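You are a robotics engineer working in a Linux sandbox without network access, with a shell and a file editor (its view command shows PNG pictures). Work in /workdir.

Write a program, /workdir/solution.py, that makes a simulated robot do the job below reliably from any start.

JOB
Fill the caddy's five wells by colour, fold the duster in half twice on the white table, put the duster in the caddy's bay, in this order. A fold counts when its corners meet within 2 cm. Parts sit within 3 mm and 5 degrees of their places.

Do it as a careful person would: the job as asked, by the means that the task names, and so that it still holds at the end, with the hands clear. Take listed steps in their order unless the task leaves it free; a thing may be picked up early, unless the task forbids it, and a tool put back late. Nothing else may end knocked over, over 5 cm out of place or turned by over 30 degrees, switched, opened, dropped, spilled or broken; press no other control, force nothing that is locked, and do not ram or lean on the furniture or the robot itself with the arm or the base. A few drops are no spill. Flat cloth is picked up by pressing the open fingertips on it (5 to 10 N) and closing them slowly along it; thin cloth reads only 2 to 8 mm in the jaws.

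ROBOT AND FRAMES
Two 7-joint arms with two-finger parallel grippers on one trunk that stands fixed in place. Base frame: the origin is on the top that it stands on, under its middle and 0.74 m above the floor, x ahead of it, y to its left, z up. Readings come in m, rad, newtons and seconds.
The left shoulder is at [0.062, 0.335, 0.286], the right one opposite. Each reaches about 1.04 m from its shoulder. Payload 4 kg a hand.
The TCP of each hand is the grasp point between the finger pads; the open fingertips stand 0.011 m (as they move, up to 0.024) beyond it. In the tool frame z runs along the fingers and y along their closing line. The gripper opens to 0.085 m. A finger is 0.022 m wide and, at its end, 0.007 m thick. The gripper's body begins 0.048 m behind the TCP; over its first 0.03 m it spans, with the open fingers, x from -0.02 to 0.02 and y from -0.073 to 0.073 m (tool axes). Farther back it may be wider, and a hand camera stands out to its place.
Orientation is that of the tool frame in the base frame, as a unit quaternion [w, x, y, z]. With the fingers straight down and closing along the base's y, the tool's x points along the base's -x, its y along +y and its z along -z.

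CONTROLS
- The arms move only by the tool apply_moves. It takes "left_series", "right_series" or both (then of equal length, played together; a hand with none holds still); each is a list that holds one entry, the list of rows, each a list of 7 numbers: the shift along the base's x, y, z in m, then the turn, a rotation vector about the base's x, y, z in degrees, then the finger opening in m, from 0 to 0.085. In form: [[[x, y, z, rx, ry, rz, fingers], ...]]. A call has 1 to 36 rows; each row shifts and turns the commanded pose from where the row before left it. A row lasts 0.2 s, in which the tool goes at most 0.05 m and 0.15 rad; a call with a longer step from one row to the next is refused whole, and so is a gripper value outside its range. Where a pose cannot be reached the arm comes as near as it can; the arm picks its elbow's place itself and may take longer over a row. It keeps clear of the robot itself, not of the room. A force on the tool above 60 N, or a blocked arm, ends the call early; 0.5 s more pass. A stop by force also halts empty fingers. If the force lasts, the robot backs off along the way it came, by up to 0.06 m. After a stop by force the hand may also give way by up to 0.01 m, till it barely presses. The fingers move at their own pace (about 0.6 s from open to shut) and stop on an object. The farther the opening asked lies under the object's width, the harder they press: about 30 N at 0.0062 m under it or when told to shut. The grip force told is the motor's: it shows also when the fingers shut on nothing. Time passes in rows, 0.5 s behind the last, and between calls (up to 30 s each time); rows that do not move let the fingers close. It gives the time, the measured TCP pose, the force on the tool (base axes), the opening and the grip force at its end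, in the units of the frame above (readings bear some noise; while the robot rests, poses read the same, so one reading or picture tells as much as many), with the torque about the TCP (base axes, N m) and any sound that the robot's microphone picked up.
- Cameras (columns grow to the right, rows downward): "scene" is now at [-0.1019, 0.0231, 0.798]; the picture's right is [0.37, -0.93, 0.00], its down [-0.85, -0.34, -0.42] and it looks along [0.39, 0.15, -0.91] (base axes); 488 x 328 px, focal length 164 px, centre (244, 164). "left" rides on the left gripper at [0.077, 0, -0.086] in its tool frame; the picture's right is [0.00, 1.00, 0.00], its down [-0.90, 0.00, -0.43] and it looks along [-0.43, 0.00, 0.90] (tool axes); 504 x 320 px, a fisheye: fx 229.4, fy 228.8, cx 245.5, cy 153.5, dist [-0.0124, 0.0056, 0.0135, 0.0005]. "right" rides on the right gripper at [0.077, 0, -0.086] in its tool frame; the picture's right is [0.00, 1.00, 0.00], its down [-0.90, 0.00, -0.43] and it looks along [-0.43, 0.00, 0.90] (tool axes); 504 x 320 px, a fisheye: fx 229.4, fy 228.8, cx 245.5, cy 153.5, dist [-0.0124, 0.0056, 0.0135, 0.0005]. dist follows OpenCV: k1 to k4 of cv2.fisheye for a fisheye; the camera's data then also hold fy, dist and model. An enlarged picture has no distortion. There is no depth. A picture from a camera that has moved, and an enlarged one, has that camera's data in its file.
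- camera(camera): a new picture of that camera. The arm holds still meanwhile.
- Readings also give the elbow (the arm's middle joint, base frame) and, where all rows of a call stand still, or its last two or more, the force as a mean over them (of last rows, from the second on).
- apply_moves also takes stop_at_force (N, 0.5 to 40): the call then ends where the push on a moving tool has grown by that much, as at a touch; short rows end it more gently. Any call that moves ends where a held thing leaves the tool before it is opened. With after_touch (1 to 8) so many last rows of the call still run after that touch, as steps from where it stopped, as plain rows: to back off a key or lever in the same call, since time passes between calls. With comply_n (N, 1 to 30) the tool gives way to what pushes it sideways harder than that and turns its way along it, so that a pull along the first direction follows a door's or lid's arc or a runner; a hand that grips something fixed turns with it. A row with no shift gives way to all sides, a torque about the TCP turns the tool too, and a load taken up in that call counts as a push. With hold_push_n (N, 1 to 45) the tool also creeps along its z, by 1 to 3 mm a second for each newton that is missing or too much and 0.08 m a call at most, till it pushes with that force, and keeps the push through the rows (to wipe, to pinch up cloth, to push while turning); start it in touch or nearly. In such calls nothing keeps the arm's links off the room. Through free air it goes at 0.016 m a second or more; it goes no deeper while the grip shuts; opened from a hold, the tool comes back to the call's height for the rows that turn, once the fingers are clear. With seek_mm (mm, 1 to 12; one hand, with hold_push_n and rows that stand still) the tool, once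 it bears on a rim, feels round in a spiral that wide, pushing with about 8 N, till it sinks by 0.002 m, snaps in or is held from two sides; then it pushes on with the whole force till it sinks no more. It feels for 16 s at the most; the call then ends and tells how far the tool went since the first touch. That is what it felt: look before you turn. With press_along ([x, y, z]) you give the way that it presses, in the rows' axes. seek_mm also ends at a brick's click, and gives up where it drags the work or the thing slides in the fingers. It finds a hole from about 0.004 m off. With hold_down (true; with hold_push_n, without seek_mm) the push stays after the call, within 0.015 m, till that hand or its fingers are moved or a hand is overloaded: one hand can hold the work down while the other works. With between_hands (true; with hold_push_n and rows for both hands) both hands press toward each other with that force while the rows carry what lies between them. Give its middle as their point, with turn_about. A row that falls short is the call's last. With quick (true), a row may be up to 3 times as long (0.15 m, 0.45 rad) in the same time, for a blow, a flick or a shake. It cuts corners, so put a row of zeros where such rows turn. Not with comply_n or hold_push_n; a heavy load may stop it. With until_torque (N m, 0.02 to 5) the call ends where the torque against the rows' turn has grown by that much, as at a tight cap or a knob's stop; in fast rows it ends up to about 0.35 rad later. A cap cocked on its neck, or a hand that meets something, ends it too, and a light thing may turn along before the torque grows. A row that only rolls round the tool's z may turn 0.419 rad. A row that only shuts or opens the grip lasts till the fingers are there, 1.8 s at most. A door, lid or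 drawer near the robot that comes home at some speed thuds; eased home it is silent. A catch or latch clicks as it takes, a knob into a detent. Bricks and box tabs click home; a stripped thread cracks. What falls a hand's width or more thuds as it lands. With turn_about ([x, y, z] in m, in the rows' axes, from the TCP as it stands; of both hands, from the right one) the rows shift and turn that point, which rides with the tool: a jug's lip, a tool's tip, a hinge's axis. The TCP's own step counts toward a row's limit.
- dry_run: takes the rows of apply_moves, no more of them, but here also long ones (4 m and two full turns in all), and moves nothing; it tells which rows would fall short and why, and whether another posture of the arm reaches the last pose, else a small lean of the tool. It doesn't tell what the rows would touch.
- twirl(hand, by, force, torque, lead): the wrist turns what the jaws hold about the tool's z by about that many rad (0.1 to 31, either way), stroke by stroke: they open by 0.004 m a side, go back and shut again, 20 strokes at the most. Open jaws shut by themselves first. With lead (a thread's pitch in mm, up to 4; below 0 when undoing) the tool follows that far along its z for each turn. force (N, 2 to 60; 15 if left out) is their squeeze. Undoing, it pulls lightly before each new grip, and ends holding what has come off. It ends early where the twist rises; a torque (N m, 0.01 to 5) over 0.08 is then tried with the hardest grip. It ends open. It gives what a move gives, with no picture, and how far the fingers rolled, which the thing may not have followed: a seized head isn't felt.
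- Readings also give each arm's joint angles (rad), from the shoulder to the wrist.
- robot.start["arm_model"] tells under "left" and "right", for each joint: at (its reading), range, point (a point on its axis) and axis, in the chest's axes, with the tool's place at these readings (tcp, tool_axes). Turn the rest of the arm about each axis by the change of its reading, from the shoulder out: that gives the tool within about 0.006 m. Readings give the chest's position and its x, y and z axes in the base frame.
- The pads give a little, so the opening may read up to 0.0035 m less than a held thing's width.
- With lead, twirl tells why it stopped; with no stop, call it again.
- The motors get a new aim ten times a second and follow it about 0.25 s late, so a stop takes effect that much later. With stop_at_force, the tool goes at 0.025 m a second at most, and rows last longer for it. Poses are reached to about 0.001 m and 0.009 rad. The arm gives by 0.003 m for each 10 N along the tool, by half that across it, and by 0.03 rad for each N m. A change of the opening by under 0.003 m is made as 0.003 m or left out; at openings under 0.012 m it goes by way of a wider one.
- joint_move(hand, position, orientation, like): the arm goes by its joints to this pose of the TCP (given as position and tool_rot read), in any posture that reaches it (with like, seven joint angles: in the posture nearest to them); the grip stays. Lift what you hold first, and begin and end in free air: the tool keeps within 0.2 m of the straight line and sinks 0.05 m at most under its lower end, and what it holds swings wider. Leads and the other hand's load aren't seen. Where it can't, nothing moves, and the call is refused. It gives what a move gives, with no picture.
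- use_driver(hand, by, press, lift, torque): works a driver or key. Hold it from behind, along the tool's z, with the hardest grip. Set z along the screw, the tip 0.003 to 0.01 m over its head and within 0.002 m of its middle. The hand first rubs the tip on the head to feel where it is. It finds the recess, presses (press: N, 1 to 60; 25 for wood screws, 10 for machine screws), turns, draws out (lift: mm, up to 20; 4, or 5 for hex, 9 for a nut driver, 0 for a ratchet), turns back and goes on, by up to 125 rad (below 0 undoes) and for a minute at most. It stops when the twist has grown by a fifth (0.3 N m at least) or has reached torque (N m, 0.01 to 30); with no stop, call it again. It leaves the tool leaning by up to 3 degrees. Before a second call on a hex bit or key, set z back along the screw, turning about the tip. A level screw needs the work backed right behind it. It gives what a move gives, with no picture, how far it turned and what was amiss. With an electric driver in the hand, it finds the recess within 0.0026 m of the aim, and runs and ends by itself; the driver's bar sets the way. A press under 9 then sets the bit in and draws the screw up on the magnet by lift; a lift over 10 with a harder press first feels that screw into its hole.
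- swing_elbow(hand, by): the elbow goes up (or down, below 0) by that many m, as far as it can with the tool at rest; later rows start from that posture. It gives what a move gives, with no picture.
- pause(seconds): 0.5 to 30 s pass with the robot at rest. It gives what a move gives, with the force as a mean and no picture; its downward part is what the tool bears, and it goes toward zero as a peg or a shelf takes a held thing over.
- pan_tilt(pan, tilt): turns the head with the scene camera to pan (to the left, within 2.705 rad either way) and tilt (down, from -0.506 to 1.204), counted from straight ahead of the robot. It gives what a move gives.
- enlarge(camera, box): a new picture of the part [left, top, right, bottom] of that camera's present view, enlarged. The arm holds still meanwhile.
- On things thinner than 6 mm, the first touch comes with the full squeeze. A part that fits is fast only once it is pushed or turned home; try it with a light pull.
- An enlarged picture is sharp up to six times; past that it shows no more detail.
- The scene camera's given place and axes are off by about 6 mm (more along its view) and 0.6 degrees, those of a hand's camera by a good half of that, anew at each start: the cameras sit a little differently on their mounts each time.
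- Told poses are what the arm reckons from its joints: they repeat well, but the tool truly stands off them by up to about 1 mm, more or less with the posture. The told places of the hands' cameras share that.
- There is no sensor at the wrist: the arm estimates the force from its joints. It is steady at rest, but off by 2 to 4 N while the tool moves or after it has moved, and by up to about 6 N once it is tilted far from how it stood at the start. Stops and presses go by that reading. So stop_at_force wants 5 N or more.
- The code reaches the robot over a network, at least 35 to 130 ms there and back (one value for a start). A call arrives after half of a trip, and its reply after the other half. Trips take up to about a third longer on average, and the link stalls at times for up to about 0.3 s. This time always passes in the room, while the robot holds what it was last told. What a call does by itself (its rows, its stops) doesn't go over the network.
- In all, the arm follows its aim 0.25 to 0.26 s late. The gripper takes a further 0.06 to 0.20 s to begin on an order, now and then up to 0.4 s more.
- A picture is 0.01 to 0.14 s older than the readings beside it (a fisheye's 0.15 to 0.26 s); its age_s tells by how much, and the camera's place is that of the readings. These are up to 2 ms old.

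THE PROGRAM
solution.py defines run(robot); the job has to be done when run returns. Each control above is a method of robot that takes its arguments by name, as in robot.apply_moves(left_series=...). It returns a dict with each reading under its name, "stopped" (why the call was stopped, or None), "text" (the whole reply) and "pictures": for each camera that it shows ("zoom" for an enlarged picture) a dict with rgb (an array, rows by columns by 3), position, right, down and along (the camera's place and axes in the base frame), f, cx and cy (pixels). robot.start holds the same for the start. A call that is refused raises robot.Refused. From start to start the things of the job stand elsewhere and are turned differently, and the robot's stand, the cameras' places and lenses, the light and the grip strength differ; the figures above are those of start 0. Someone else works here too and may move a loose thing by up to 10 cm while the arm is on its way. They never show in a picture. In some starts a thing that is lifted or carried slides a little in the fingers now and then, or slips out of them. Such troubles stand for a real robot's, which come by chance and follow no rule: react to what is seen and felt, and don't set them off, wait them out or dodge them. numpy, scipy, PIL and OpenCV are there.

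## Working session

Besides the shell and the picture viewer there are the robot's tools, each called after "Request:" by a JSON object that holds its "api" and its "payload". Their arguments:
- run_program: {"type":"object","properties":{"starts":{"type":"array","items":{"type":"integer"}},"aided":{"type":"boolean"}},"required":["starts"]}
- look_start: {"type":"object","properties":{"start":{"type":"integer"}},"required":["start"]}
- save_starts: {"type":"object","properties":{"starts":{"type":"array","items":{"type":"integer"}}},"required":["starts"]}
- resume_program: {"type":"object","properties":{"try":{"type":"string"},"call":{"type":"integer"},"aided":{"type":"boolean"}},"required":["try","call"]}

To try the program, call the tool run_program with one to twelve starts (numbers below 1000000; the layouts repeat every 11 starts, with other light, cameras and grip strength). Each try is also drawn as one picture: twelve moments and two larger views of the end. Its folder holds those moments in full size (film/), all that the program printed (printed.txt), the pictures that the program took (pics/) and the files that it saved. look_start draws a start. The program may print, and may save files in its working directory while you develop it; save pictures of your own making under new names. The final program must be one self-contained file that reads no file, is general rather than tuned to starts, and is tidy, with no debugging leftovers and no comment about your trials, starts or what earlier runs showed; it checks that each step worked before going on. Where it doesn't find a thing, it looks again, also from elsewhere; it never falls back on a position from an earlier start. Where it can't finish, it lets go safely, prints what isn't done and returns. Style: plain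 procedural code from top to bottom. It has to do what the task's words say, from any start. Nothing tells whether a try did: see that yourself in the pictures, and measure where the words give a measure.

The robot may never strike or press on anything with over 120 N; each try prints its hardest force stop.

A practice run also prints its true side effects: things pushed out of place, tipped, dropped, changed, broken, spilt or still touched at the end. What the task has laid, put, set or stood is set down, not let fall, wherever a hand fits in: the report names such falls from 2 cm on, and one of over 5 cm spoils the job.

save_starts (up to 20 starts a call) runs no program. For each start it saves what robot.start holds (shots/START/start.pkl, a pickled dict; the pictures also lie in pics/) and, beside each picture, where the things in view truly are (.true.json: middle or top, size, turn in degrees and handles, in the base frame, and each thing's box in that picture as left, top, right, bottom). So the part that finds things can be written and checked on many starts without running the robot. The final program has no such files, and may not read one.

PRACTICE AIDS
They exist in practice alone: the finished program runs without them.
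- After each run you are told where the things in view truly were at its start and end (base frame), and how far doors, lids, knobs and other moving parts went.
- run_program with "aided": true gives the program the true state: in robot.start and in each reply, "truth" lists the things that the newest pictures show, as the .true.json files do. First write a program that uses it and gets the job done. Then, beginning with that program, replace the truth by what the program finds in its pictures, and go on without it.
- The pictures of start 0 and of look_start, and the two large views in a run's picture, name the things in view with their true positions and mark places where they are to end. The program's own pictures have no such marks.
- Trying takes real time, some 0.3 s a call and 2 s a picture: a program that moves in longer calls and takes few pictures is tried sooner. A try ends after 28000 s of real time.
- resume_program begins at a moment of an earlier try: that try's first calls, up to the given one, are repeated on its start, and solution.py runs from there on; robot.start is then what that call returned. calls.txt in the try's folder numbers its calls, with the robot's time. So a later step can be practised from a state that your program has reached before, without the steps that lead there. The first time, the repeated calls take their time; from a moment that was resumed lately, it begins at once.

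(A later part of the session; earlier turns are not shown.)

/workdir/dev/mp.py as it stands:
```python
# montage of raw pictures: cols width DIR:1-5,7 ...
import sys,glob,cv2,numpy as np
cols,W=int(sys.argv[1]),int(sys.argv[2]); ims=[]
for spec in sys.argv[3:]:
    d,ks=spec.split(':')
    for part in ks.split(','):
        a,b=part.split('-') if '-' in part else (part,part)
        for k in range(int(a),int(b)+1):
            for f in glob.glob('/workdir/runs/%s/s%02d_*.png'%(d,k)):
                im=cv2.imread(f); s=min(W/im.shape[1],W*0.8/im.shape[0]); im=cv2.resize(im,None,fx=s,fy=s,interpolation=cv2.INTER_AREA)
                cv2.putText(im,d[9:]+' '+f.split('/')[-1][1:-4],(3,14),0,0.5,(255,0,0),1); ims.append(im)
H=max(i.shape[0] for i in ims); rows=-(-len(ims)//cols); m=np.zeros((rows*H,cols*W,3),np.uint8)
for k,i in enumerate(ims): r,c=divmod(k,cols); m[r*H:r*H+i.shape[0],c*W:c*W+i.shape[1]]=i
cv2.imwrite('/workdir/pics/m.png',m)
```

View /workdir/runs/085_start74/film.png

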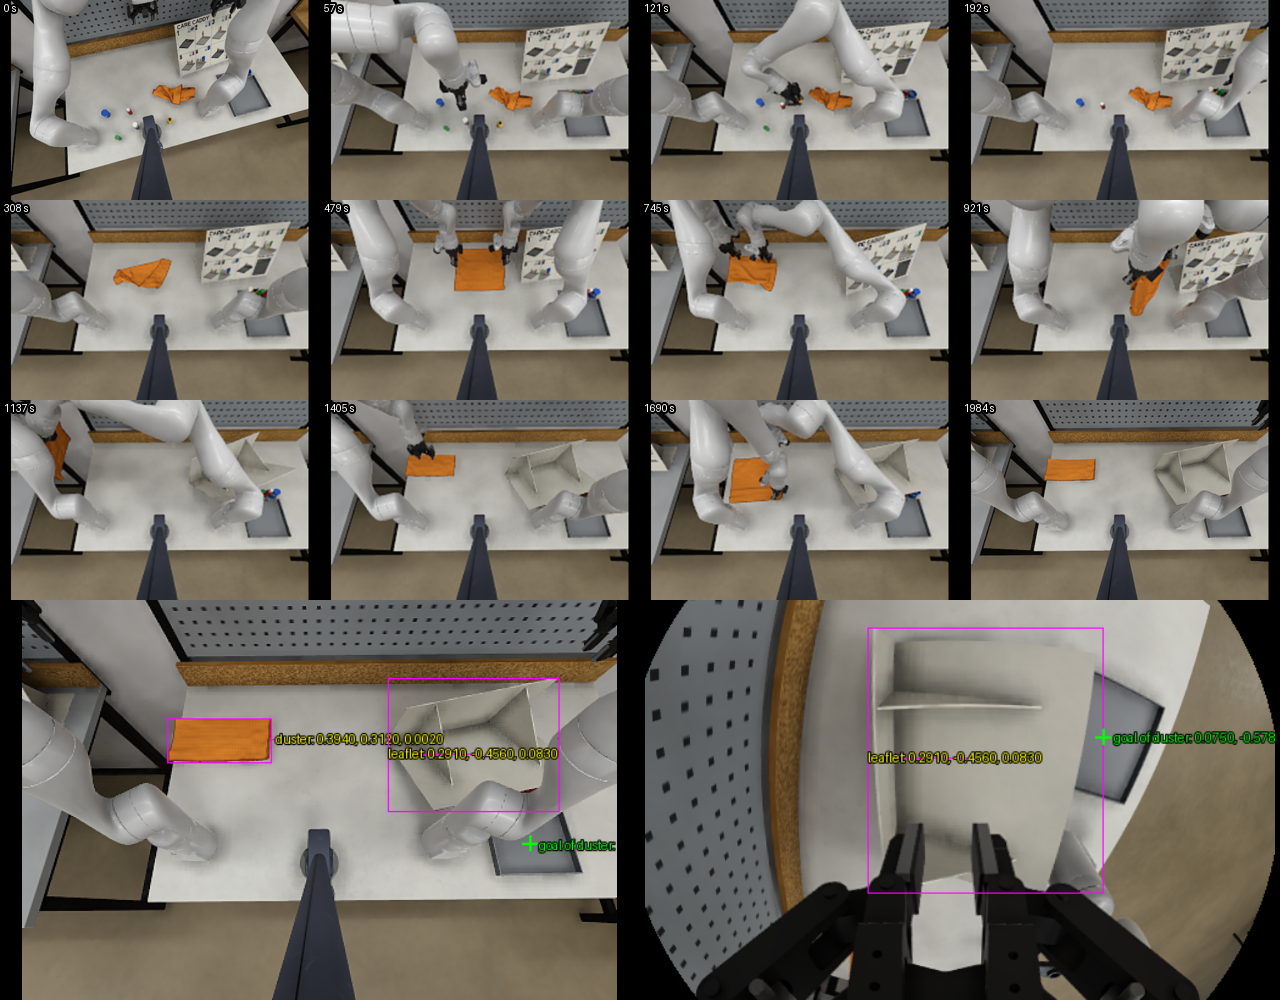

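```bash
cd /workdir; python3 dev/mp.py 3 500 085_start73:1,5,11,25,41,63; sed -n 262,300p runs/085_start74/log.txt | cut -c1-260
```

```text
[504 852s] pinched [('left', 0.0267, 0.008), ('right', 0.0264, 0.0029)] 10
[506 859s] laid True [0.0019, 0.0029] 
[508 866s] laid True [0.0019, 0.0029] 
[514 878s] elbow right [ 0.1877 -0.2159  0.6704] [0.266, -0.2891, 0.65]
[519 884s] TRUE 28 seen [[312, 177, 4], [121, 37, 9], [356, -35, 4], [433, -14, 1]] 0.61 dist [80, 217, 226, 237, 246, 316]
[519 884s] round 0 0.6193 []
[519 884s] no plan 2 12
[519 884s] no plan 18 108
[519 884s] plan 0.2215 -82.0091 [0.71 0.71] [0.4078 0.1198] {'left': array([-7.9909,  0.    ,  0.    ]), 'right': array([127.0091,   0.    ,   0.    ])}
[519 884s] sites [([0.311, 0.144], -94, 45, True, -4), ([0.183, 0.048], 43, 0, False, -6)] 0.1203 0 (0,) 
[522 898s] unmoved 0 9357
[528 909s] pinched [('left', 0.0254, 0.0), ('right', 0.0256, 0.0024)] 10
[533 916s] pinched [('left', 0.0254, 0.0024)] 14
[535 922s] laid True [0.0024, 0.0024] 
[537 929s] laid True [0.0024, 0.0024] 
[543 941s] elbow left [0.2881 0.1888 0.6103] [0.332, 0.255, 0.5979]
[550 955s] TRUE 29 seen [[506, 70, 3], [346, 115, 1], [209, -4, 1], [279, -133, 11]] 0.67 dist [147, 166, 181, 257, 305, 306]
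[550 955s] round 0 0.6671 []
[550 955s] plan 0.3003 -43.1192 [ 0. -1.] [0.385 0.154] {'left': array([-91.9842,   0.    ,   0.    ]), 'right': array([-1.9842,  0.    ,  0.    ])}
[550 955s] sites [([0.281, -0.107], 80, 'C', True, 8), ([0.472, 0.071], -175, 'C', True, -7)] 0.228 0 (0,) OVER
[552 959s] STOP apply_moves stopped in row 15 (right hand): the force on the tool passed its limit at 60 N (the readings are from after the stop); the commanded pose is now the m
[556 962s] TRUE 30 seen [[506, 70, 3], [346, 115, 1], [209, -4, 1], [279, -133, 11]] 0.67 dist [147, 166, 181, 257, 305, 306]
[556 962s] round 0 0.6674 []
[556 962s] plan 0.2998 -43.2387 [ 0. -1.] [0.37  0.154] {'left': array([-66.7613,   0.    ,   0.    ]), 'right': array([-1.7613,  0.    ,  0.    ])}
[556 962s] sites [([0.281, -0.108], 91, 45, True, -2), ([0.463, 0.063], -154, 20, True, -3)] 0.2108 0 (0,) OVER
[558 968s] STOP apply_moves stopped in row 18 (right hand): the force on the tool passed its limit at 60 N (the readings are from after the stop); the commanded pose is now the m
[562 972s] TRUE 31 seen [[506, 70, 3], [346, 115, 1], [209, -4, 1], [280, -127, 11]] 0.66 dist [142, 166, 181, 251, 300, 306]
[562 972s] round 0 0.6617 []
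[562 972s] plan 0.3034 -42.4122 [ 0. -1.] [0.385 0.154] {'left': array([-92.5878,   0.    ,   0.    ]), 'right': array([-27.5878,   0.    ,   0.    ])}
[562 972s] sites [([0.286, -0.095], 74, 20, True, -11), ([0.471, 0.074], -178, 45, True, -5)] 0.2108 0 (0,) OVER
[564 979s] STOP apply_moves stopped in row 20 (right hand): the force on the tool passed its limit at 70 N (the readings are from after the stop); the commanded pose is now the m
[568 983s] TRUE 32 seen [[506, 70, 3], [346, 115, 1], [209, -4, 1], [279, -129, 11]] 0.66 dist [144, 166, 181, 253, 302, 306]
[568 983s] round 0 0.663 []
[568 983s] plan 0.3052 -41.0 [ 0. -1.] [0.385 0.154] {'left': array([-49.,   0.,   0.]), 'right': array([131.,   0.,   0.])}
[568 983s] sites [([0.325, -0.071], 41, 'r', False, 0), ([0.475, 0.059], -139, 'r', True, 0)] 0.15 0 (0,) OVER
[570 990s] STOP apply_moves stopped in row 29 (right hand): the force on the tool passed its limit at 68 N (the readings are from after the stop); the commanded pose is now the m
[574 997s] TRUE 33 seen [[506, 70, 3], [346, 115, 1], [209, -4, 1], [279, -129, 11]] 0.66 dist [144, 166, 181, 253, 302, 306]
[574 997s] round 0 0.6627 []
[574 997s] plan 0.3248 -41.0 [ 0. -1.] [0.385 0.154] {'left': array([131.,  10.,   0.]), 'right': array([131.,   0.,   0.])}
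```

View /workdir/pics/m.png

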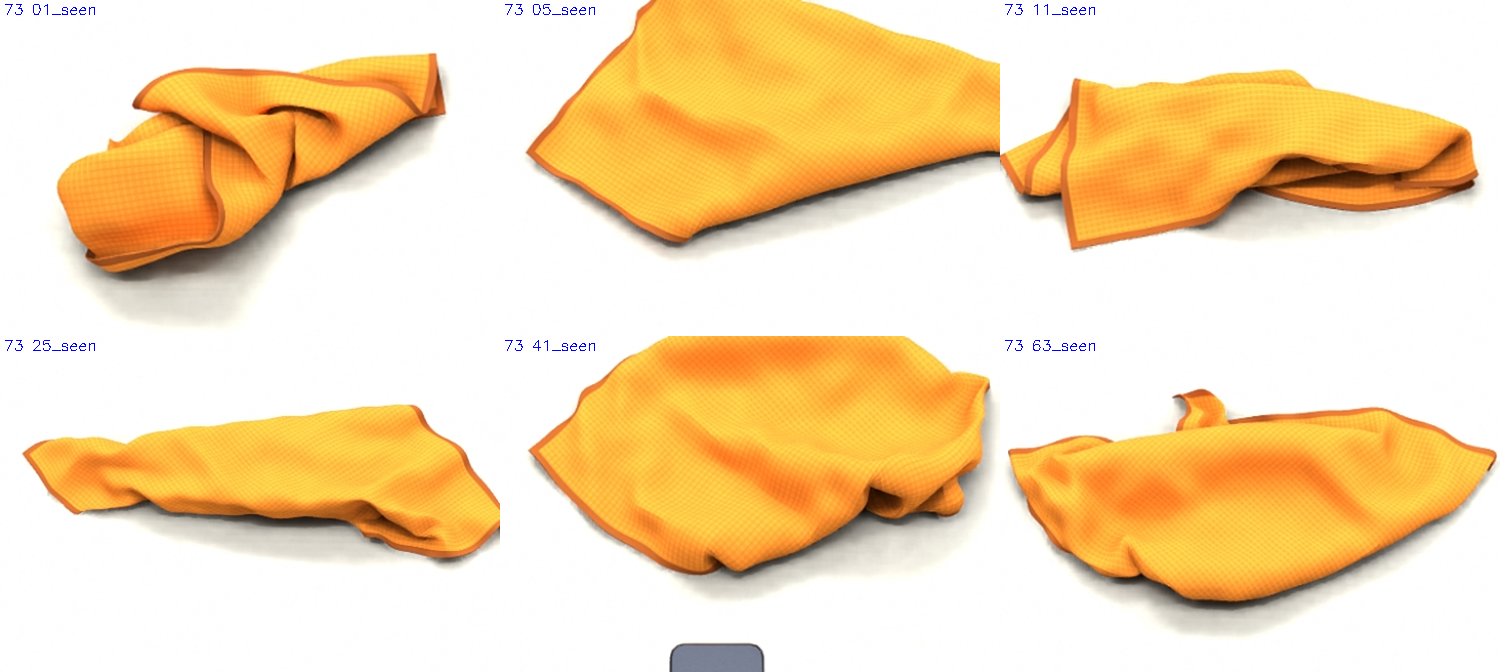

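```bash
cd /workdir; python3 - <<'EOF'
import json,glob
for d in sorted(glob.glob('runs/08[1345]_start*')):
    last=None
    for l in open(d+'/truth.jsonl'):
        r=json.loads(l)
        for t in r['truth']:
            if t['name']=='leaflet':
                p=t.get('middle'); k=(p,t.get('turn', t.get('turn_deg')))
                if last is None or max(abs(a-b) for a,b in zip(p,last))>0.004:
                    print(d,r['n'],round(r['t']),p,{k:v for k,v in t.items() if 'turn' in k}); last=p
EOF
grep -h "leaflet" runs/085_start74/log.txt runs/085_start79/log.txt; grep -n "" runs/085_start74/log.txt | sed -n 205,240p | cut -c1-240
```

```text
runs/081_start26 502 831 None {}
runs/081_start26 503 831 None {}
runs/083_start40 14 25 None {}
runs/083_start40 18 31 None {}
runs/083_start40 22 35 None {}
runs/083_start40 23 35 None {}
runs/083_start40 71 98 None {}
runs/083_start40 75 101 None {}
runs/083_start40 76 101 None {}
runs/083_start40 80 106 None {}
runs/083_start40 81 106 None {}
runs/083_start40 85 109 None {}
runs/083_start40 86 109 None {}
runs/083_start40 96 124 None {}
runs/083_start40 100 129 None {}
runs/083_start40 101 129 None {}
runs/083_start40 105 134 None {}
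runs/083_start40 106 134 None {}
runs/083_start40 110 137 None {}
runs/083_start40 111 137 None {}
runs/083_start40 122 162 None {}
runs/083_start40 130 171 None {}
runs/083_start40 131 171 None {}
runs/083_start40 135 176 None {}
runs/083_start40 136 176 None {}
runs/083_start40 140 179 None {}
runs/083_start40 141 179 None {}
runs/083_start40 172 232 None {}
runs/083_start40 173 232 None {}
runs/083_start40 181 259 None {}
runs/083_start40 182 259 None {}
runs/083_start40 242 338 None {}
runs/083_start40 250 347 None {}
runs/083_start40 251 347 None {}
runs/083_start40 255 353 None {}
runs/083_start40 262 365 None {}
runs/083_start40 263 365 None {}
runs/083_start40 270 373 None {}
runs/083_start40 271 373 None {}
runs/083_start40 306 418 None {}
runs/083_start40 307 418 None {}
runs/083_start40 317 437 None {}
runs/083_start40 328 459 None {}
runs/083_start40 329 459 None {}
runs/083_start40 333 465 None {}
runs/083_start40 341 479 None {}
runs/083_start40 342 479 None {}
runs/083_start40 349 487 None {}
runs/083_start40 350 487 None {}
runs/083_start40 384 528 None {}
runs/083_start40 385 528 None {}
runs/083_start40 391 536 None {}
runs/083_start40 392 536 None {}
runs/083_start40 422 594 None {}
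runs/083_start40 430 600 None {}
runs/083_start40 431 600 None {}
runs/083_start40 435 605 None {}
runs/083_start40 470 647 None {}
runs/083_start40 471 647 None {}
runs/083_start40 481 661 None {}
runs/083_start40 504 704 None {}
runs/083_start40 530 751 None {}
runs/083_start40 581 852 None {}
runs/083_start40 632 978 None {}
runs/083_start40 722 1169 None {}
runs/083_start40 740 1216 None {}
runs/083_start40 766 1274 None {}
runs/083_start40 784 1303 None {}
runs/083_start40 802 1332 None {}
runs/083_start40 820 1362 None {}
runs/083_start40 922 1531 None {}
runs/083_start41 8 17 None {}
runs/083_start41 9 17 None {}
runs/083_start41 10 17 None {}
runs/083_start41 11 17 None {}
runs/083_start41 15 22 None {}
runs/083_start41 19 28 None {}
runs/083_start41 23 32 None {}
runs/083_start41 24 32 None {}
runs/083_start41 38 52 None {}
runs/083_start41 39 52 None {}
runs/083_start41 40 52 None {}
runs/083_start41 41 52 None {}
runs/083_start41 45 59 None {}
runs/083_start41 46 59 None {}
runs/083_start41 47 59 None {}
runs/083_start41 48 59 None {}
runs/083_start41 52 62 None {}
runs/083_start41 70 91 None {}
runs/083_start41 71 91 None {}
runs/083_start41 79 100 None {}
runs/083_start41 80 100 None {}
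runs/083_start41 116 146 None {}
runs/083_start41 117 146 None {}
runs/083_start41 123 153 None {}
runs/083_start41 124 153 None {}
runs/083_start41 141 181 None {}
runs/083_start41 142 181 None {}
runs/083_start41 151 190 None {}
runs/083_start41 152 190 None {}
runs/083_start41 168 214 None {}
runs/083_start41 169 214 None {}
runs/083_start41 175 222 None {}
runs/083_start41 176 222 None {}
runs/083_start41 193 250 None {}
runs/083_start41 194 250 None {}
runs/083_start41 201 257 None {}
runs/083_start41 202 257 None {}
runs/083_start41 209 265 None {}
runs/083_start41 210 265 None {}
runs/083_start41 213 271 None {}
runs/083_start41 232 309 None {}
runs/083_start41 233 309 None {}
runs/083_start41 255 356 None {}
runs/083_start41 256 356 None {}
runs/083_start41 259 363 None {}
runs/083_start41 286 420 None {}
runs/083_start41 287 420 None {}
runs/083_start41 290 425 None {}
runs/083_start41 310 466 None {}
runs/083_start41 311 466 None {}
runs/083_start41 320 483 None {}
runs/083_start41 321 483 None {}
runs/083_start41 349 553 None {}
runs/083_start41 350 553 None {}
runs/083_start41 378 615 None {}
runs/083_start41 379 615 None {}
runs/083_start41 406 679 None {}
runs/083_start41 407 679 None {}
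runs/083_start41 410 685 None {}
runs/083_start41 428 718 None {}
runs/083_start41 429 718 None {}
runs/083_start41 432 724 None {}
runs/083_start41 450 756 None {}
runs/083_start41 451 756 None {}
runs/083_start41 454 761 None {}
runs/083_start41 468 783 None {}
runs/083_start41 469 783 None {}
runs/083_start41 472 791 None {}
runs/083_start41 496 844 None {}
runs/083_start41 497 844 None {}
runs/083_start41 506 861 None {}
runs/083_start41 507 861 None {}
runs/083_start41 516 877 None {}
runs/083_start41 517 877 None {}
runs/083_start41 526 890 None {}
runs/083_start41 527 890 None {}
runs/083_start41 536 904 None {}
runs/083_start41 537 904 None {}
runs/083_start41 546 918 None {}
runs/083_start41 547 918 None {}
runs/083_start41 556 931 None {}
runs/083_start41 557 931 None {}
runs/083_start41 566 944 None {}
runs/083_start41 567 944 None {}
runs/083_start41 576 958 None {}
runs/083_start41 577 958 None {}
runs/083_start41 604 1023 None {}
runs/083_start41 605 1023 None {}
runs/083_start41 608 1028 None {}
runs/083_start41 621 1050 None {}
runs/083_start41 622 1050 None {}
runs/083_start41 625 1056 None {}
runs/083_start41 638 1078 None {}
runs/083_start41 639 1078 None {}
runs/083_start41 642 1083 None {}
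runs/083_start41 655 1106 None {}
runs/083_start41 656 1106 None {}
runs/083_start41 659 1111 None {}
runs/083_start41 672 1133 None {}
runs/083_start41 673 1133 None {}
runs/083_start41 676 1139 None {}
runs/083_start41 689 1161 None {}
runs/083_start41 690 1161 None {}
runs/083_start41 693 1166 None {}
runs/083_start41 706 1188 None {}
runs/083_start41 707 1188 None {}
runs/083_start42 8 14 None {}
runs/083_start42 9 14 None {}
runs/083_start42 10 14 None {}
runs/083_start42 14 19 None {}
runs/083_start42 18 25 None {}
runs/083_start42 22 30 None {}
runs/083_start42 23 30 None {}
runs/083_start42 37 48 None {}
runs/083_start42 38 48 None {}
runs/083_start42 39 48 None {}
runs/083_start42 40 48 None {}
runs/083_start42 41 48 None {}
runs/083_start42 44 54 None {}
runs/083_start42 45 54 None {}
runs/083_start42 46 54 None {}
runs/083_start42 47 54 None {}
runs/083_start42 48 54 None {}
runs/083_start42 52 59 None {}
runs/083_start42 70 85 None {}
runs/083_start42 71 85 None {}
runs/083_start42 80 94 None {}
runs/083_start42 81 94 None {}
runs/083_start42 97 118 None {}
runs/083_start42 98 118 None {}
runs/083_start42 106 127 None {}
runs/083_start42 107 127 None {}
runs/083_start42 123 149 None {}
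runs/083_start42 124 149 None {}
runs/083_start42 133 158 None {}
runs/083_start42 134 158 None {}
runs/083_start42 151 186 None {}
runs/083_start42 152 186 None {}
runs/083_start42 159 194 None {}
runs/083_start42 160 194 None {}
runs/083_start42 177 221 None {}
runs/083_start42 178 221 None {}
runs/083_start42 187 230 None {}
runs/083_start42 188 230 None {}
runs/083_start42 194 237 None {}
runs/083_start42 195 237 None {}
runs/083_start42 198 244 None {}
runs/083_start42 217 281 None {}
runs/083_start42 218 281 None {}
runs/083_start42 221 286 None {}
runs/083_start42 240 326 None {}
runs/083_start42 241 326 None {}
runs/083_start42 265 372 None {}
runs/083_start42 266 372 None {}
runs/083_start42 295 451 None {}
runs/083_start42 296 451 None {}
runs/083_start42 331 545 None {}
runs/083_start42 332 545 None {}
runs/083_start42 360 600 None {}
runs/083_start42 361 600 None {}
runs/083_start42 381 642 None {}
runs/083_start42 382 642 None {}
runs/083_start42 405 689 None {}
runs/083_start42 406 689 None {}
runs/083_start42 434 758 None {}
runs/083_start42 435 758 None {}
runs/083_start42 463 835 None {}
runs/083_start42 464 835 None {}
runs/083_start42 489 892 None {}
runs/083_start42 490 892 None {}
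runs/083_start42 512 936 None {}
runs/083_start42 513 936 None {}
runs/083_start42 540 993 None {}
runs/083_start42 541 993 None {}
runs/083_start42 568 1046 None {}
runs/083_start42 569 1046 None {}
runs/083_start42 591 1086 None {}
runs/083_start42 592 1086 None {}
runs/083_start42 595 1092 None {}
runs/083_start42 615 1135 None {}
runs/083_start42 616 1135 None {}
runs/083_start43 8 15 None {}
runs/083_start43 9 15 None {}
runs/083_start43 10 15 None {}
runs/083_start43 11 15 None {}
runs/083_start43 15 20 None {}
runs/083_start43 19 26 None {}
runs/083_start43 23 30 None {}
runs/083_start43 24 30 None {}
runs/083_start43 38 49 None {}
runs/083_start43 39 49 None {}
runs/083_start43 40 49 None {}
runs/083_start43 41 49 None {}
runs/083_start43 44 54 None {}
runs/083_start43 45 54 None {}
runs/083_start43 46 54 None {}
runs/083_start43 47 54 None {}
runs/083_start43 51 58 None {}
runs/083_start43 69 89 None {}
runs/083_start43 70 89 None {}
runs/083_start43 76 97 None {}
runs/083_start43 77 97 None {}
runs/083_start43 94 124 None {}
runs/083_start43 95 124 None {}
runs/083_start43 104 134 None {}
runs/083_start43 105 134 None {}
runs/083_start43 121 159 None {}
runs/083_start43 122 159 None {}
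runs/083_start43 131 168 None {}
runs/083_start43 132 168 None {}
runs/083_start43 149 195 None {}
runs/083_start43 150 195 None {}
runs/083_start43 159 205 None {}
runs/083_start43 160 205 None {}
runs/083_start43 164 210 None {}
runs/083_start43 165 210 None {}
runs/083_start43 169 215 None {}
runs/083_start43 176 227 None {}
runs/083_start43 177 227 None {}
runs/083_start43 186 237 None {}
runs/083_start43 187 237 None {}
runs/083_start43 193 243 None {}
runs/083_start43 194 243 None {}
runs/083_start43 197 250 None {}
runs/083_start43 217 296 None {}
runs/083_start43 218 296 None {}
runs/083_start43 240 342 None {}
runs/083_start43 241 342 None {}
runs/083_start43 271 407 None {}
runs/083_start43 272 407 None {}
runs/083_start43 275 412 None {}
runs/083_start43 301 470 None {}
runs/083_start43 302 470 None {}
runs/083_start43 332 545 None {}
runs/083_start43 333 545 None {}
runs/083_start43 336 551 None {}
runs/083_start43 357 592 None {}
runs/083_start43 358 592 None {}
runs/083_start43 361 599 None {}
runs/083_start43 374 622 None {}
runs/083_start43 375 622 None {}
runs/083_start43 384 636 None {}
runs/083_start43 385 636 None {}
runs/083_start43 394 651 None {}
runs/083_start43 395 651 None {}
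runs/083_start43 404 665 None {}
runs/083_start43 405 665 None {}
runs/083_start43 414 680 None {}
runs/083_start43 415 680 None {}
runs/083_start43 424 695 None {}
runs/083_start43 425 695 None {}
runs/083_start43 434 709 None {}
runs/083_start43 435 709 None {}
runs/083_start43 444 729 None {}
runs/083_start43 445 729 None {}
runs/083_start43 454 743 None {}
runs/083_start43 455 743 None {}
runs/083_start43 464 757 None {}
runs/083_start43 465 757 None {}
runs/083_start43 474 772 None {}
runs/083_start43 475 772 None {}
runs/083_start43 484 787 None {}
runs/083_start43 485 787 None {}
runs/083_start43 494 801 None {}
runs/083_start43 495 801 None {}
runs/083_start43 504 815 None {}
runs/083_start43 505 815 None {}
runs/083_start43 514 829 None {}
runs/083_start43 515 829 None {}
runs/083_start43 524 843 None {}
runs/083_start43 525 843 None {}
runs/083_start43 528 857 None {}
runs/083_start43 553 917 None {}
runs/083_start43 554 917 None {}
runs/083_start43 584 988 None {}
runs/083_start43 585 988 None {}
runs/083_start43 588 994 None {}
runs/083_start43 606 1031 None {}
runs/083_start43 607 1031 None {}
runs/083_start43 610 1037 None {}
runs/083_start43 627 1072 None {}
runs/083_start43 628 1072 None {}
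runs/083_start43 631 1077 None {}
runs/083_start43 644 1098 None {}
runs/083_start43 645 1098 None {}
runs/083_start43 648 1106 None {}
runs/083_start43 667 1157 None {}
runs/083_start43 668 1157 None {}
runs/083_start44 14 25 None {}
runs/083_start44 18 30 None {}
runs/083_start44 22 35 None {}
runs/083_start44 23 35 None {}
runs/083_start44 69 92 None {}
runs/083_start44 70 92 None {}
runs/083_start44 76 99 None {}
runs/083_start44 77 99 None {}
runs/083_start44 93 124 None {}
runs/083_start44 94 124 None {}
runs/083_start44 100 132 None {}
runs/083_start44 101 132 None {}
runs/083_start44 117 153 None {}
runs/083_start44 118 153 None {}
runs/083_start44 127 162 None {}
runs/083_start44 128 162 None {}
runs/083_start44 144 183 None {}
runs/083_start44 145 183 None {}
runs/083_start44 153 192 None {}
runs/083_start44 154 192 None {}
runs/083_start44 171 220 None {}
runs/083_start44 172 220 None {}
runs/083_start44 181 229 None {}
runs/083_start44 182 229 None {}
runs/083_start44 328 531 None {}
runs/083_start44 476 782 None {}
runs/083_start44 483 795 None {}
runs/083_start44 484 795 None {}
runs/083_start45 14 22 None {}
runs/083_start45 18 28 None {}
runs/083_start45 22 32 None {}
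runs/083_start45 23 32 None {}
runs/083_start45 63 75 None {}
runs/083_start45 70 86 None {}
runs/083_start45 71 86 None {}
runs/083_start45 79 95 None {}
runs/083_start45 80 95 None {}
runs/083_start45 97 123 None {}
runs/083_start45 98 123 None {}
runs/083_start45 104 130 None {}
runs/083_start45 105 130 None {}
runs/083_start45 121 154 None {}
runs/083_start45 122 154 None {}
runs/083_start45 131 163 None {}
runs/083_start45 132 163 None {}
runs/083_start45 149 189 None {}
runs/083_start45 150 189 None {}
runs/083_start45 156 197 None {}
runs/083_start45 157 197 None {}
runs/083_start45 174 222 None {}
runs/083_start45 177 224 None {}
runs/083_start45 182 228 None {}
runs/083_start45 185 231 None {}
runs/083_start45 190 235 None {}
runs/083_start45 193 238 None {}
runs/083_start45 194 238 None {}
runs/083_start45 199 247 None {}
runs/083_start45 207 254 None {}
runs/083_start45 208 254 None {}
runs/083_start45 212 259 None {}
runs/083_start45 221 275 None {}
runs/083_start45 225 277 None {}
runs/083_start45 226 277 None {}
runs/083_start45 230 281 None {}
runs/083_start45 237 288 None {}
runs/083_start45 238 288 None {}
runs/083_start45 247 296 None {}
runs/083_start45 248 296 None {}
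runs/083_start45 317 420 None {}
runs/083_start45 345 476 None {}
runs/083_start45 419 612 None {}
runs/083_start45 436 640 None {}
runs/083_start45 539 815 None {}
runs/083_start46 8 19 None {}
runs/083_start46 9 19 None {}
runs/083_start46 10 19 None {}
runs/083_start46 11 19 None {}
runs/083_start46 15 25 None {}
runs/083_start46 19 31 None {}
runs/083_start46 23 36 None {}
runs/083_start46 24 36 None {}
runs/083_start46 27 40 None {}
runs/083_start46 48 73 None {}
runs/083_start46 49 73 None {}
runs/083_start46 50 73 None {}
runs/083_start46 51 73 None {}
runs/083_start46 52 73 None {}
runs/083_start46 55 79 None {}
runs/083_start46 56 79 None {}
runs/083_start46 57 79 None {}
runs/083_start46 58 79 None {}
runs/083_start46 59 79 None {}
runs/083_start46 63 84 None {}
runs/083_start46 81 116 None {}
runs/083_start46 82 116 None {}
runs/083_start46 88 124 None {}
runs/083_start46 89 124 None {}
runs/083_start46 93 131 None {}
runs/083_start46 94 131 None {}
runs/083_start46 98 138 None {}
runs/083_start46 106 153 None {}
runs/083_start46 107 153 None {}
< truncated lines 462-2214 >
...{}
runs/085_start78 23 39 None {}
runs/085_start78 24 39 None {}
runs/085_start78 65 87 None {}
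runs/085_start78 72 99 None {}
runs/085_start78 73 99 None {}
runs/085_start78 82 109 None {}
runs/085_start78 83 109 None {}
runs/085_start78 100 138 None {}
runs/085_start78 101 138 None {}
runs/085_start78 109 147 None {}
runs/085_start78 110 147 None {}
runs/085_start78 126 171 None {}
runs/085_start78 127 171 None {}
runs/085_start78 133 178 None {}
runs/085_start78 134 178 None {}
runs/085_start78 151 206 None {}
runs/085_start78 152 206 None {}
runs/085_start78 161 216 None {}
runs/085_start78 162 216 None {}
runs/085_start78 179 245 None {}
runs/085_start78 180 245 None {}
runs/085_start78 186 252 None {}
runs/085_start78 187 252 None {}
runs/085_start78 295 501 None {}
runs/085_start78 318 552 None {}
runs/085_start78 339 604 None {}
runs/085_start78 364 655 None {}
runs/085_start78 381 702 None {}
runs/085_start78 394 728 None {}
runs/085_start78 395 728 None {}
runs/085_start78 396 728 None {}
runs/085_start78 532 991 None {}
runs/085_start78 568 1070 None {}
runs/085_start78 569 1070 None {}
runs/085_start78 570 1070 None {}
runs/085_start78 677 1250 None {}
runs/085_start79 9 20 None {}
runs/085_start79 10 20 None {}
runs/085_start79 11 20 None {}
runs/085_start79 12 20 None {}
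runs/085_start79 16 25 None {}
runs/085_start79 20 31 None {}
runs/085_start79 24 35 None {}
runs/085_start79 25 35 None {}
runs/085_start79 28 38 None {}
runs/085_start79 49 70 None {}
runs/085_start79 50 70 None {}
runs/085_start79 51 70 None {}
runs/085_start79 52 70 None {}
runs/085_start79 53 70 None {}
runs/085_start79 56 74 None {}
runs/085_start79 57 74 None {}
runs/085_start79 58 74 None {}
runs/085_start79 59 74 None {}
runs/085_start79 60 74 None {}
runs/085_start79 64 79 None {}
runs/085_start79 82 108 None {}
runs/085_start79 83 108 None {}
runs/085_start79 92 118 None {}
runs/085_start79 93 118 None {}
runs/085_start79 97 124 None {}
runs/085_start79 98 124 None {}
runs/085_start79 102 130 None {}
runs/085_start79 109 142 None {}
runs/085_start79 110 142 None {}
runs/085_start79 116 150 None {}
runs/085_start79 117 150 None {}
runs/085_start79 133 172 None {}
runs/085_start79 134 172 None {}
runs/085_start79 141 179 None {}
runs/085_start79 142 179 None {}
runs/085_start79 146 185 None {}
runs/085_start79 147 185 None {}
runs/085_start79 151 190 None {}
runs/085_start79 158 202 None {}
runs/085_start79 159 202 None {}
runs/085_start79 165 208 None {}
runs/085_start79 166 208 None {}
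runs/085_start79 183 237 None {}
runs/085_start79 184 237 None {}
runs/085_start79 190 245 None {}
runs/085_start79 191 245 None {}
runs/085_start79 194 247 None {}
runs/085_start79 195 247 None {}
runs/085_start79 198 255 None {}
runs/085_start79 214 302 None {}
runs/085_start79 215 302 None {}
runs/085_start79 218 309 None {}
runs/085_start79 234 348 None {}
runs/085_start79 235 348 None {}
runs/085_start79 261 415 None {}
runs/085_start79 262 415 None {}
runs/085_start79 290 485 None {}
runs/085_start79 291 485 None {}
runs/085_start79 320 560 None {}
runs/085_start79 321 560 None {}
runs/085_start79 324 564 None {}
runs/085_start79 338 593 None {}
runs/085_start79 339 593 None {}
runs/085_start79 357 636 None {}
runs/085_start79 358 636 None {}
runs/085_start79 361 642 None {}
runs/085_start79 369 658 None {}
runs/085_start79 370 658 None {}
runs/085_start79 382 684 None {}
runs/085_start79 383 684 None {}
runs/085_start79 387 692 None {}
runs/085_start79 388 692 None {}
runs/085_start79 389 692 None {}
runs/085_start79 405 736 None {}
runs/085_start79 406 736 None {}
runs/085_start79 410 740 None {}
runs/085_start79 414 749 None {}
runs/085_start79 417 754 None {}
runs/085_start79 425 767 None {}
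runs/085_start79 426 767 None {}
runs/085_start79 429 772 None {}
runs/085_start79 431 774 None {}
runs/085_start79 434 778 None {}
runs/085_start79 436 782 None {}
runs/085_start79 445 798 None {}
runs/085_start79 446 798 None {}
runs/085_start79 450 807 None {}
runs/085_start79 460 823 None {}
runs/085_start79 463 830 None {}
runs/085_start79 464 830 None {}
runs/085_start79 482 872 None {}
runs/085_start79 483 872 None {}
runs/085_start79 486 878 None {}
runs/085_start79 501 912 None {}
runs/085_start79 502 912 None {}
runs/085_start79 505 918 None {}
runs/085_start79 520 953 None {}
runs/085_start79 521 953 None {}
runs/085_start79 524 958 None {}
runs/085_start79 539 992 None {}
runs/085_start79 540 992 None {}
runs/085_start79 543 999 None {}
runs/085_start79 564 1050 None {}
runs/085_start79 565 1050 None {}
runs/085_start79 586 1101 None {}
runs/085_start79 587 1101 None {}
runs/085_start79 590 1108 None {}
runs/085_start79 611 1160 None {}
runs/085_start79 612 1160 None {}
runs/085_start79 636 1212 None {}
runs/085_start79 637 1212 None {}
runs/085_start79 665 1276 None {}
runs/085_start79 666 1276 None {}
runs/085_start79 669 1284 None {}
runs/085_start79 693 1339 None {}
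runs/085_start79 694 1339 None {}
runs/085_start79 720 1390 None {}
runs/085_start79 721 1390 None {}
runs/085_start79 724 1396 None {}
runs/085_start79 751 1456 None {}
runs/085_start79 752 1456 None {}
runs/085_start79 780 1522 None {}
runs/085_start79 781 1522 None {}
runs/085_start79 811 1590 None {}
runs/085_start79 812 1590 None {}
runs/085_start79 815 1596 None {}
runs/085_start79 830 1630 None {}
runs/085_start79 831 1630 None {}
runs/085_start79 834 1647 None {}
runs/085_start79 855 1693 None {}
runs/085_start79 856 1693 None {}
runs/085_start79 859 1703 None {}
runs/085_start79 881 1752 None {}
runs/085_start79 882 1752 None {}
runs/085_start79 927 1824 None {}
runs/085_start79 928 1824 None {}
runs/085_start79 948 1877 None {}
runs/085_start79 949 1877 None {}
runs/085_start79 973 1934 None {}
runs/085_start79 974 1934 None {}
runs/085_start79 977 1938 None {}
runs/085_start79 990 1963 None {}
runs/085_start79 991 1963 None {}
runs/085_start80 15 27 None {}
runs/085_start80 19 33 None {}
runs/085_start80 23 37 None {}
runs/085_start80 24 37 None {}
runs/085_start80 72 101 None {}
runs/085_start80 73 101 None {}
runs/085_start80 81 116 None {}
runs/085_start80 82 116 None {}
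runs/085_start80 99 143 None {}
runs/085_start80 100 143 None {}
runs/085_start80 106 151 None {}
runs/085_start80 107 151 None {}
runs/085_start80 123 176 None {}
runs/085_start80 124 176 None {}
runs/085_start80 130 184 None {}
runs/085_start80 131 184 None {}
runs/085_start80 148 211 None {}
runs/085_start80 149 211 None {}
runs/085_start80 158 226 None {}
runs/085_start80 159 226 None {}
runs/085_start80 175 253 None {}
runs/085_start80 176 253 None {}
runs/085_start80 183 261 None {}
runs/085_start80 184 261 None {}
runs/085_start80 280 474 None {}
runs/085_start80 306 536 None {}
runs/085_start80 319 560 None {}
runs/085_start80 331 582 None {}
runs/085_start80 348 616 None {}
runs/085_start80 377 675 None {}
runs/085_start80 390 703 None {}
runs/085_start80 405 732 None {}
runs/085_start80 406 732 None {}
runs/085_start80 407 732 None {}
runs/085_start80 513 908 None {}
runs/085_start80 520 920 None {}
runs/085_start80 521 920 None {}
runs/085_start80 535 941 None {}
runs/085_start80 536 941 None {}
runs/085_start80 544 951 None {}
runs/085_start80 545 951 None {}
runs/085_start80 727 1402 None {}
runs/085_start80 849 1687 None {}
runs/085_start80 899 1799 None {}
runs/085_start80 937 1885 None {}
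runs/085_start80 954 1920 None {}
runs/085_start80 967 1944 None {}
runs/085_start80 980 1968 None {}
runs/085_start85 9 20 None {}
runs/085_start85 10 20 None {}
runs/085_start85 11 20 None {}
runs/085_start85 12 20 None {}
runs/085_start85 16 25 None {}
runs/085_start85 20 31 None {}
runs/085_start85 24 35 None {}
runs/085_start85 25 35 None {}
runs/085_start85 40 56 None {}
runs/085_start85 41 56 None {}
runs/085_start85 42 56 None {}
runs/085_start85 43 56 None {}
runs/085_start85 46 62 None {}
runs/085_start85 47 62 None {}
runs/085_start85 48 62 None {}
runs/085_start85 49 62 None {}
runs/085_start85 53 66 None {}
runs/085_start85 71 94 None {}
runs/085_start85 72 94 None {}
runs/085_start85 81 104 None {}
runs/085_start85 82 104 None {}
runs/085_start85 118 150 None {}
runs/085_start85 119 150 None {}
runs/085_start85 125 157 None {}
runs/085_start85 126 157 None {}
runs/085_start85 145 183 None {}
runs/085_start85 149 190 None {}
runs/085_start85 150 190 None {}
runs/085_start85 154 195 None {}
runs/085_start85 162 210 None {}
runs/085_start85 163 210 None {}
runs/085_start85 172 219 None {}
runs/085_start85 173 219 None {}
runs/085_start85 191 243 None {}
runs/085_start85 195 247 None {}
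runs/085_start85 196 247 None {}
runs/085_start85 200 252 None {}
runs/085_start85 201 252 None {}
runs/085_start85 205 255 None {}
runs/085_start85 206 255 None {}
runs/085_start85 216 274 None {}
runs/085_start85 224 285 None {}
runs/085_start85 225 285 None {}
runs/085_start85 229 290 None {}
runs/085_start85 236 302 None {}
runs/085_start85 237 302 None {}
runs/085_start85 246 311 None {}
runs/085_start85 247 311 None {}
runs/085_start85 265 338 None {}
runs/085_start85 269 343 None {}
runs/085_start85 270 343 None {}
runs/085_start85 274 348 None {}
runs/085_start85 275 348 None {}
runs/085_start85 279 352 None {}
runs/085_start85 280 352 None {}
runs/085_start85 292 367 None {}
runs/085_start85 296 373 None {}
runs/085_start85 297 373 None {}
runs/085_start85 301 376 None {}
runs/085_start85 302 376 None {}
runs/085_start85 306 381 None {}
runs/085_start85 307 381 None {}
runs/085_start85 311 385 None {}
runs/085_start85 312 385 None {}
runs/085_start85 322 399 None {}
runs/085_start85 330 409 None {}
runs/085_start85 331 409 None {}
runs/085_start85 335 414 None {}
runs/085_start85 343 430 None {}
runs/085_start85 344 430 None {}
runs/085_start85 353 439 None {}
runs/085_start85 354 439 None {}
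runs/085_start85 358 443 None {}
runs/085_start85 359 443 None {}
runs/085_start85 362 450 None {}
runs/085_start85 377 483 None {}
runs/085_start85 378 483 None {}
runs/085_start85 381 489 None {}
runs/085_start85 402 540 None {}
runs/085_start85 403 540 None {}
runs/085_start85 425 593 None {}
runs/085_start85 426 593 None {}
runs/085_start85 452 662 None {}
runs/085_start85 453 662 None {}
runs/085_start85 481 736 None {}
runs/085_start85 482 736 None {}
runs/085_start85 485 743 None {}
runs/085_start85 495 765 None {}
runs/085_start85 496 765 None {}
runs/085_start85 499 770 None {}
runs/085_start85 508 786 None {}
runs/085_start85 509 786 None {}
runs/085_start85 512 792 None {}
runs/085_start85 520 810 None {}
runs/085_start85 521 810 None {}
runs/085_start85 524 817 None {}
runs/085_start85 532 834 None {}
runs/085_start85 533 834 None {}
runs/085_start85 537 842 None {}
runs/085_start85 538 842 None {}
runs/085_start85 539 842 None {}
runs/085_start85 556 884 None {}
runs/085_start85 557 884 None {}
runs/085_start85 561 888 None {}
runs/085_start85 565 897 None {}
runs/085_start85 568 901 None {}
runs/085_start85 576 914 None {}
runs/085_start85 577 914 None {}
runs/085_start85 580 919 None {}
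runs/085_start85 582 921 None {}
runs/085_start85 585 925 None {}
runs/085_start85 587 930 None {}
runs/085_start85 596 947 None {}
runs/085_start85 597 947 None {}
runs/085_start85 601 955 None {}
runs/085_start85 604 962 None {}
runs/085_start85 605 962 None {}
runs/085_start85 608 966 None {}
runs/085_start85 615 979 None {}
runs/085_start85 616 979 None {}
runs/085_start85 619 982 None {}
runs/085_start85 626 991 None {}
runs/085_start85 627 991 None {}
runs/085_start85 630 996 None {}
runs/085_start85 632 998 None {}
runs/085_start85 635 1002 None {}
runs/085_start85 636 1002 None {}
runs/085_start85 658 1042 None {}
runs/085_start85 660 1047 None {}
runs/085_start85 665 1054 None {}
runs/085_start85 666 1054 None {}
runs/085_start85 670 1058 None {}
runs/085_start85 680 1076 None {}
runs/085_start85 681 1076 None {}
runs/085_start85 685 1080 None {}
[10 22s] leaflet [  0.41  -0.43 180.  ] 0.8223 [  0.4173  -0.4449 189.8671] 0.4085
[55 69s] leaflet [  0.39  -0.43 180.  ] 0.818 [  0.3995  -0.4487 187.3852] 0.4076
[10 20s] leaflet [  0.39  -0.34 188.  ] 0.865 [  0.4115  -0.3486 193.1627] 0.3648
[66 82s] leaflet [  0.39  -0.34 188.  ] 0.8829 [  0.4225  -0.3499 188.443 ] 0.4151
205:[379 598s] taken 0.0029
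206:[380 598s] TRUE 20 taken [[345, 162, 9], [370, 153, 1], [358, 470, 4], [354, 476, 10]] 0.51 dist [9, 28, 308, 314, 317, 324]
207:[380 598s] fold 2
208:[380 598s] second left [0.4143 0.4571] [0.0079 1.    ] 55 0 55
209:[382 603s] TRUE 21 seen [[345, 164, 9], [369, 155, 1], [355, 311, 151], [352, 299, 158]] 0.31 dist [14, 27, 201, 205, 214, 217]
210:[382 603s] refit [0.4223 0.3168 1.9862] [0.0006 0.0014 0.0093] [[0.507, 0.164], [0.498, 0.475], [0.338, 0.471], [0.346, 0.156]]
211:[387 614s] elbow left [0.2806 0.0351 0.4898] [0.2069, -0.0211, 0.4661]
212:[392 620s] TRUE 22 seen [[345, 162, 3], [369, 155, 1], [355, 162, 8], [352, 151, 2]] 0.27 dist [11, 13, 13, 17, 17, 25]
213:[392 620s] round 2 0.2732 []
214:[392 620s] neat 2 [0.175  0.1601 0.1598 0.1473] 0.2732
215:[394 620s] TRUE 23 seen [[345, 162, 3], [369, 155, 1], [355, 162, 8], [352, 151, 2]] 0.27 dist [11, 13, 13, 17, 17, 25]
216:[394 620s] round 0 0.278 []
217:[394 620s] plan 0.0705 42.6153 [ 0. -1.] [ 0.378 -0.145] {'right': array([139.4367,   0.    ,   0.    ])}
218:[394 620s] sites [([0.378, 0.184], 49, 'e', True, 0)] None 0 (0,) 
219:[397 628s] unmoved 0 4551
220:[402 637s] pinched [('right', 0.0282, 0.0029)] 10
221:[404 642s] laid True [0.0024] 
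222:[406 651s] laid True [0.0024] 
223:[409 659s] elbow right [ 0.2339 -0.2479  0.6603] [0.2707, -0.3202, 0.6499]
224:[415 669s] TRUE 24 seen [[307, 212, 16], [376, 43, 1], [380, -194, 1], [422, 32, 1]] 0.49 dist [47, 183, 214, 230, 237, 413]
225:[415 669s] round 0 0.4797 []
226:[415 669s] plan 0.3193 -66.2098 [ 0. -1.] [0.385 0.154] {'left': array([-3.7902,  0.    ,  0.    ]), 'right': array([136.2098,   0.    ,   0.    ])}
227:[415 669s] sites [([0.391, -0.149], 57, 0, True, 9), ([0.455, -0.002], -109, 0, False, -5)] 0.118 20 (0,) OVER
228:[418 677s] unmoved 0 11350
229:[424 687s] pinched [('right', 0.0258, 0.0024), ('left', 0.026, 0.0024)] 10
230:[427 698s] laid True [0.0024, 0.0024] 
231:[429 707s] laid True [0.0024, 0.0024] 
232:[435 719s] STOP apply_moves stopped in row 3 (right hand): the held thing left the tool; the commanded pose is now the measured one
233:[444 733s] TRUE 25 seen [[472, 450, 1], [364, 430, 1], [242, 164, 1], [429, 207, 1]] 0.61 dist [110, 192, 232, 247, 293, 367]
234:[444 733s] round 0 0.6322 []
235:[444 733s] no plan 4 24
236:[444 733s] plan 0.3231 -80.9355 [ 0. -1.] [0.385 0.154] {'left': array([-29.0645,   0.    ,   0.    ]), 'right': array([150.9355,   0.    ,   0.    ])}
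237:[444 733s] sites [([0.459, 0.216], 81, 'r', False, 0), ([0.49, 0.412], -99, 'r', True, 0)] 0.15 20 (0,) OVER
238:[447 742s] unmoved 0 15023
239:[453 751s] pinched [('right', 0.0284, 0.0019), ('left', 0.0261, 0.0)] 10
240:[458 759s] pinched [('left', 0.0269, 0.0077)] 14
```

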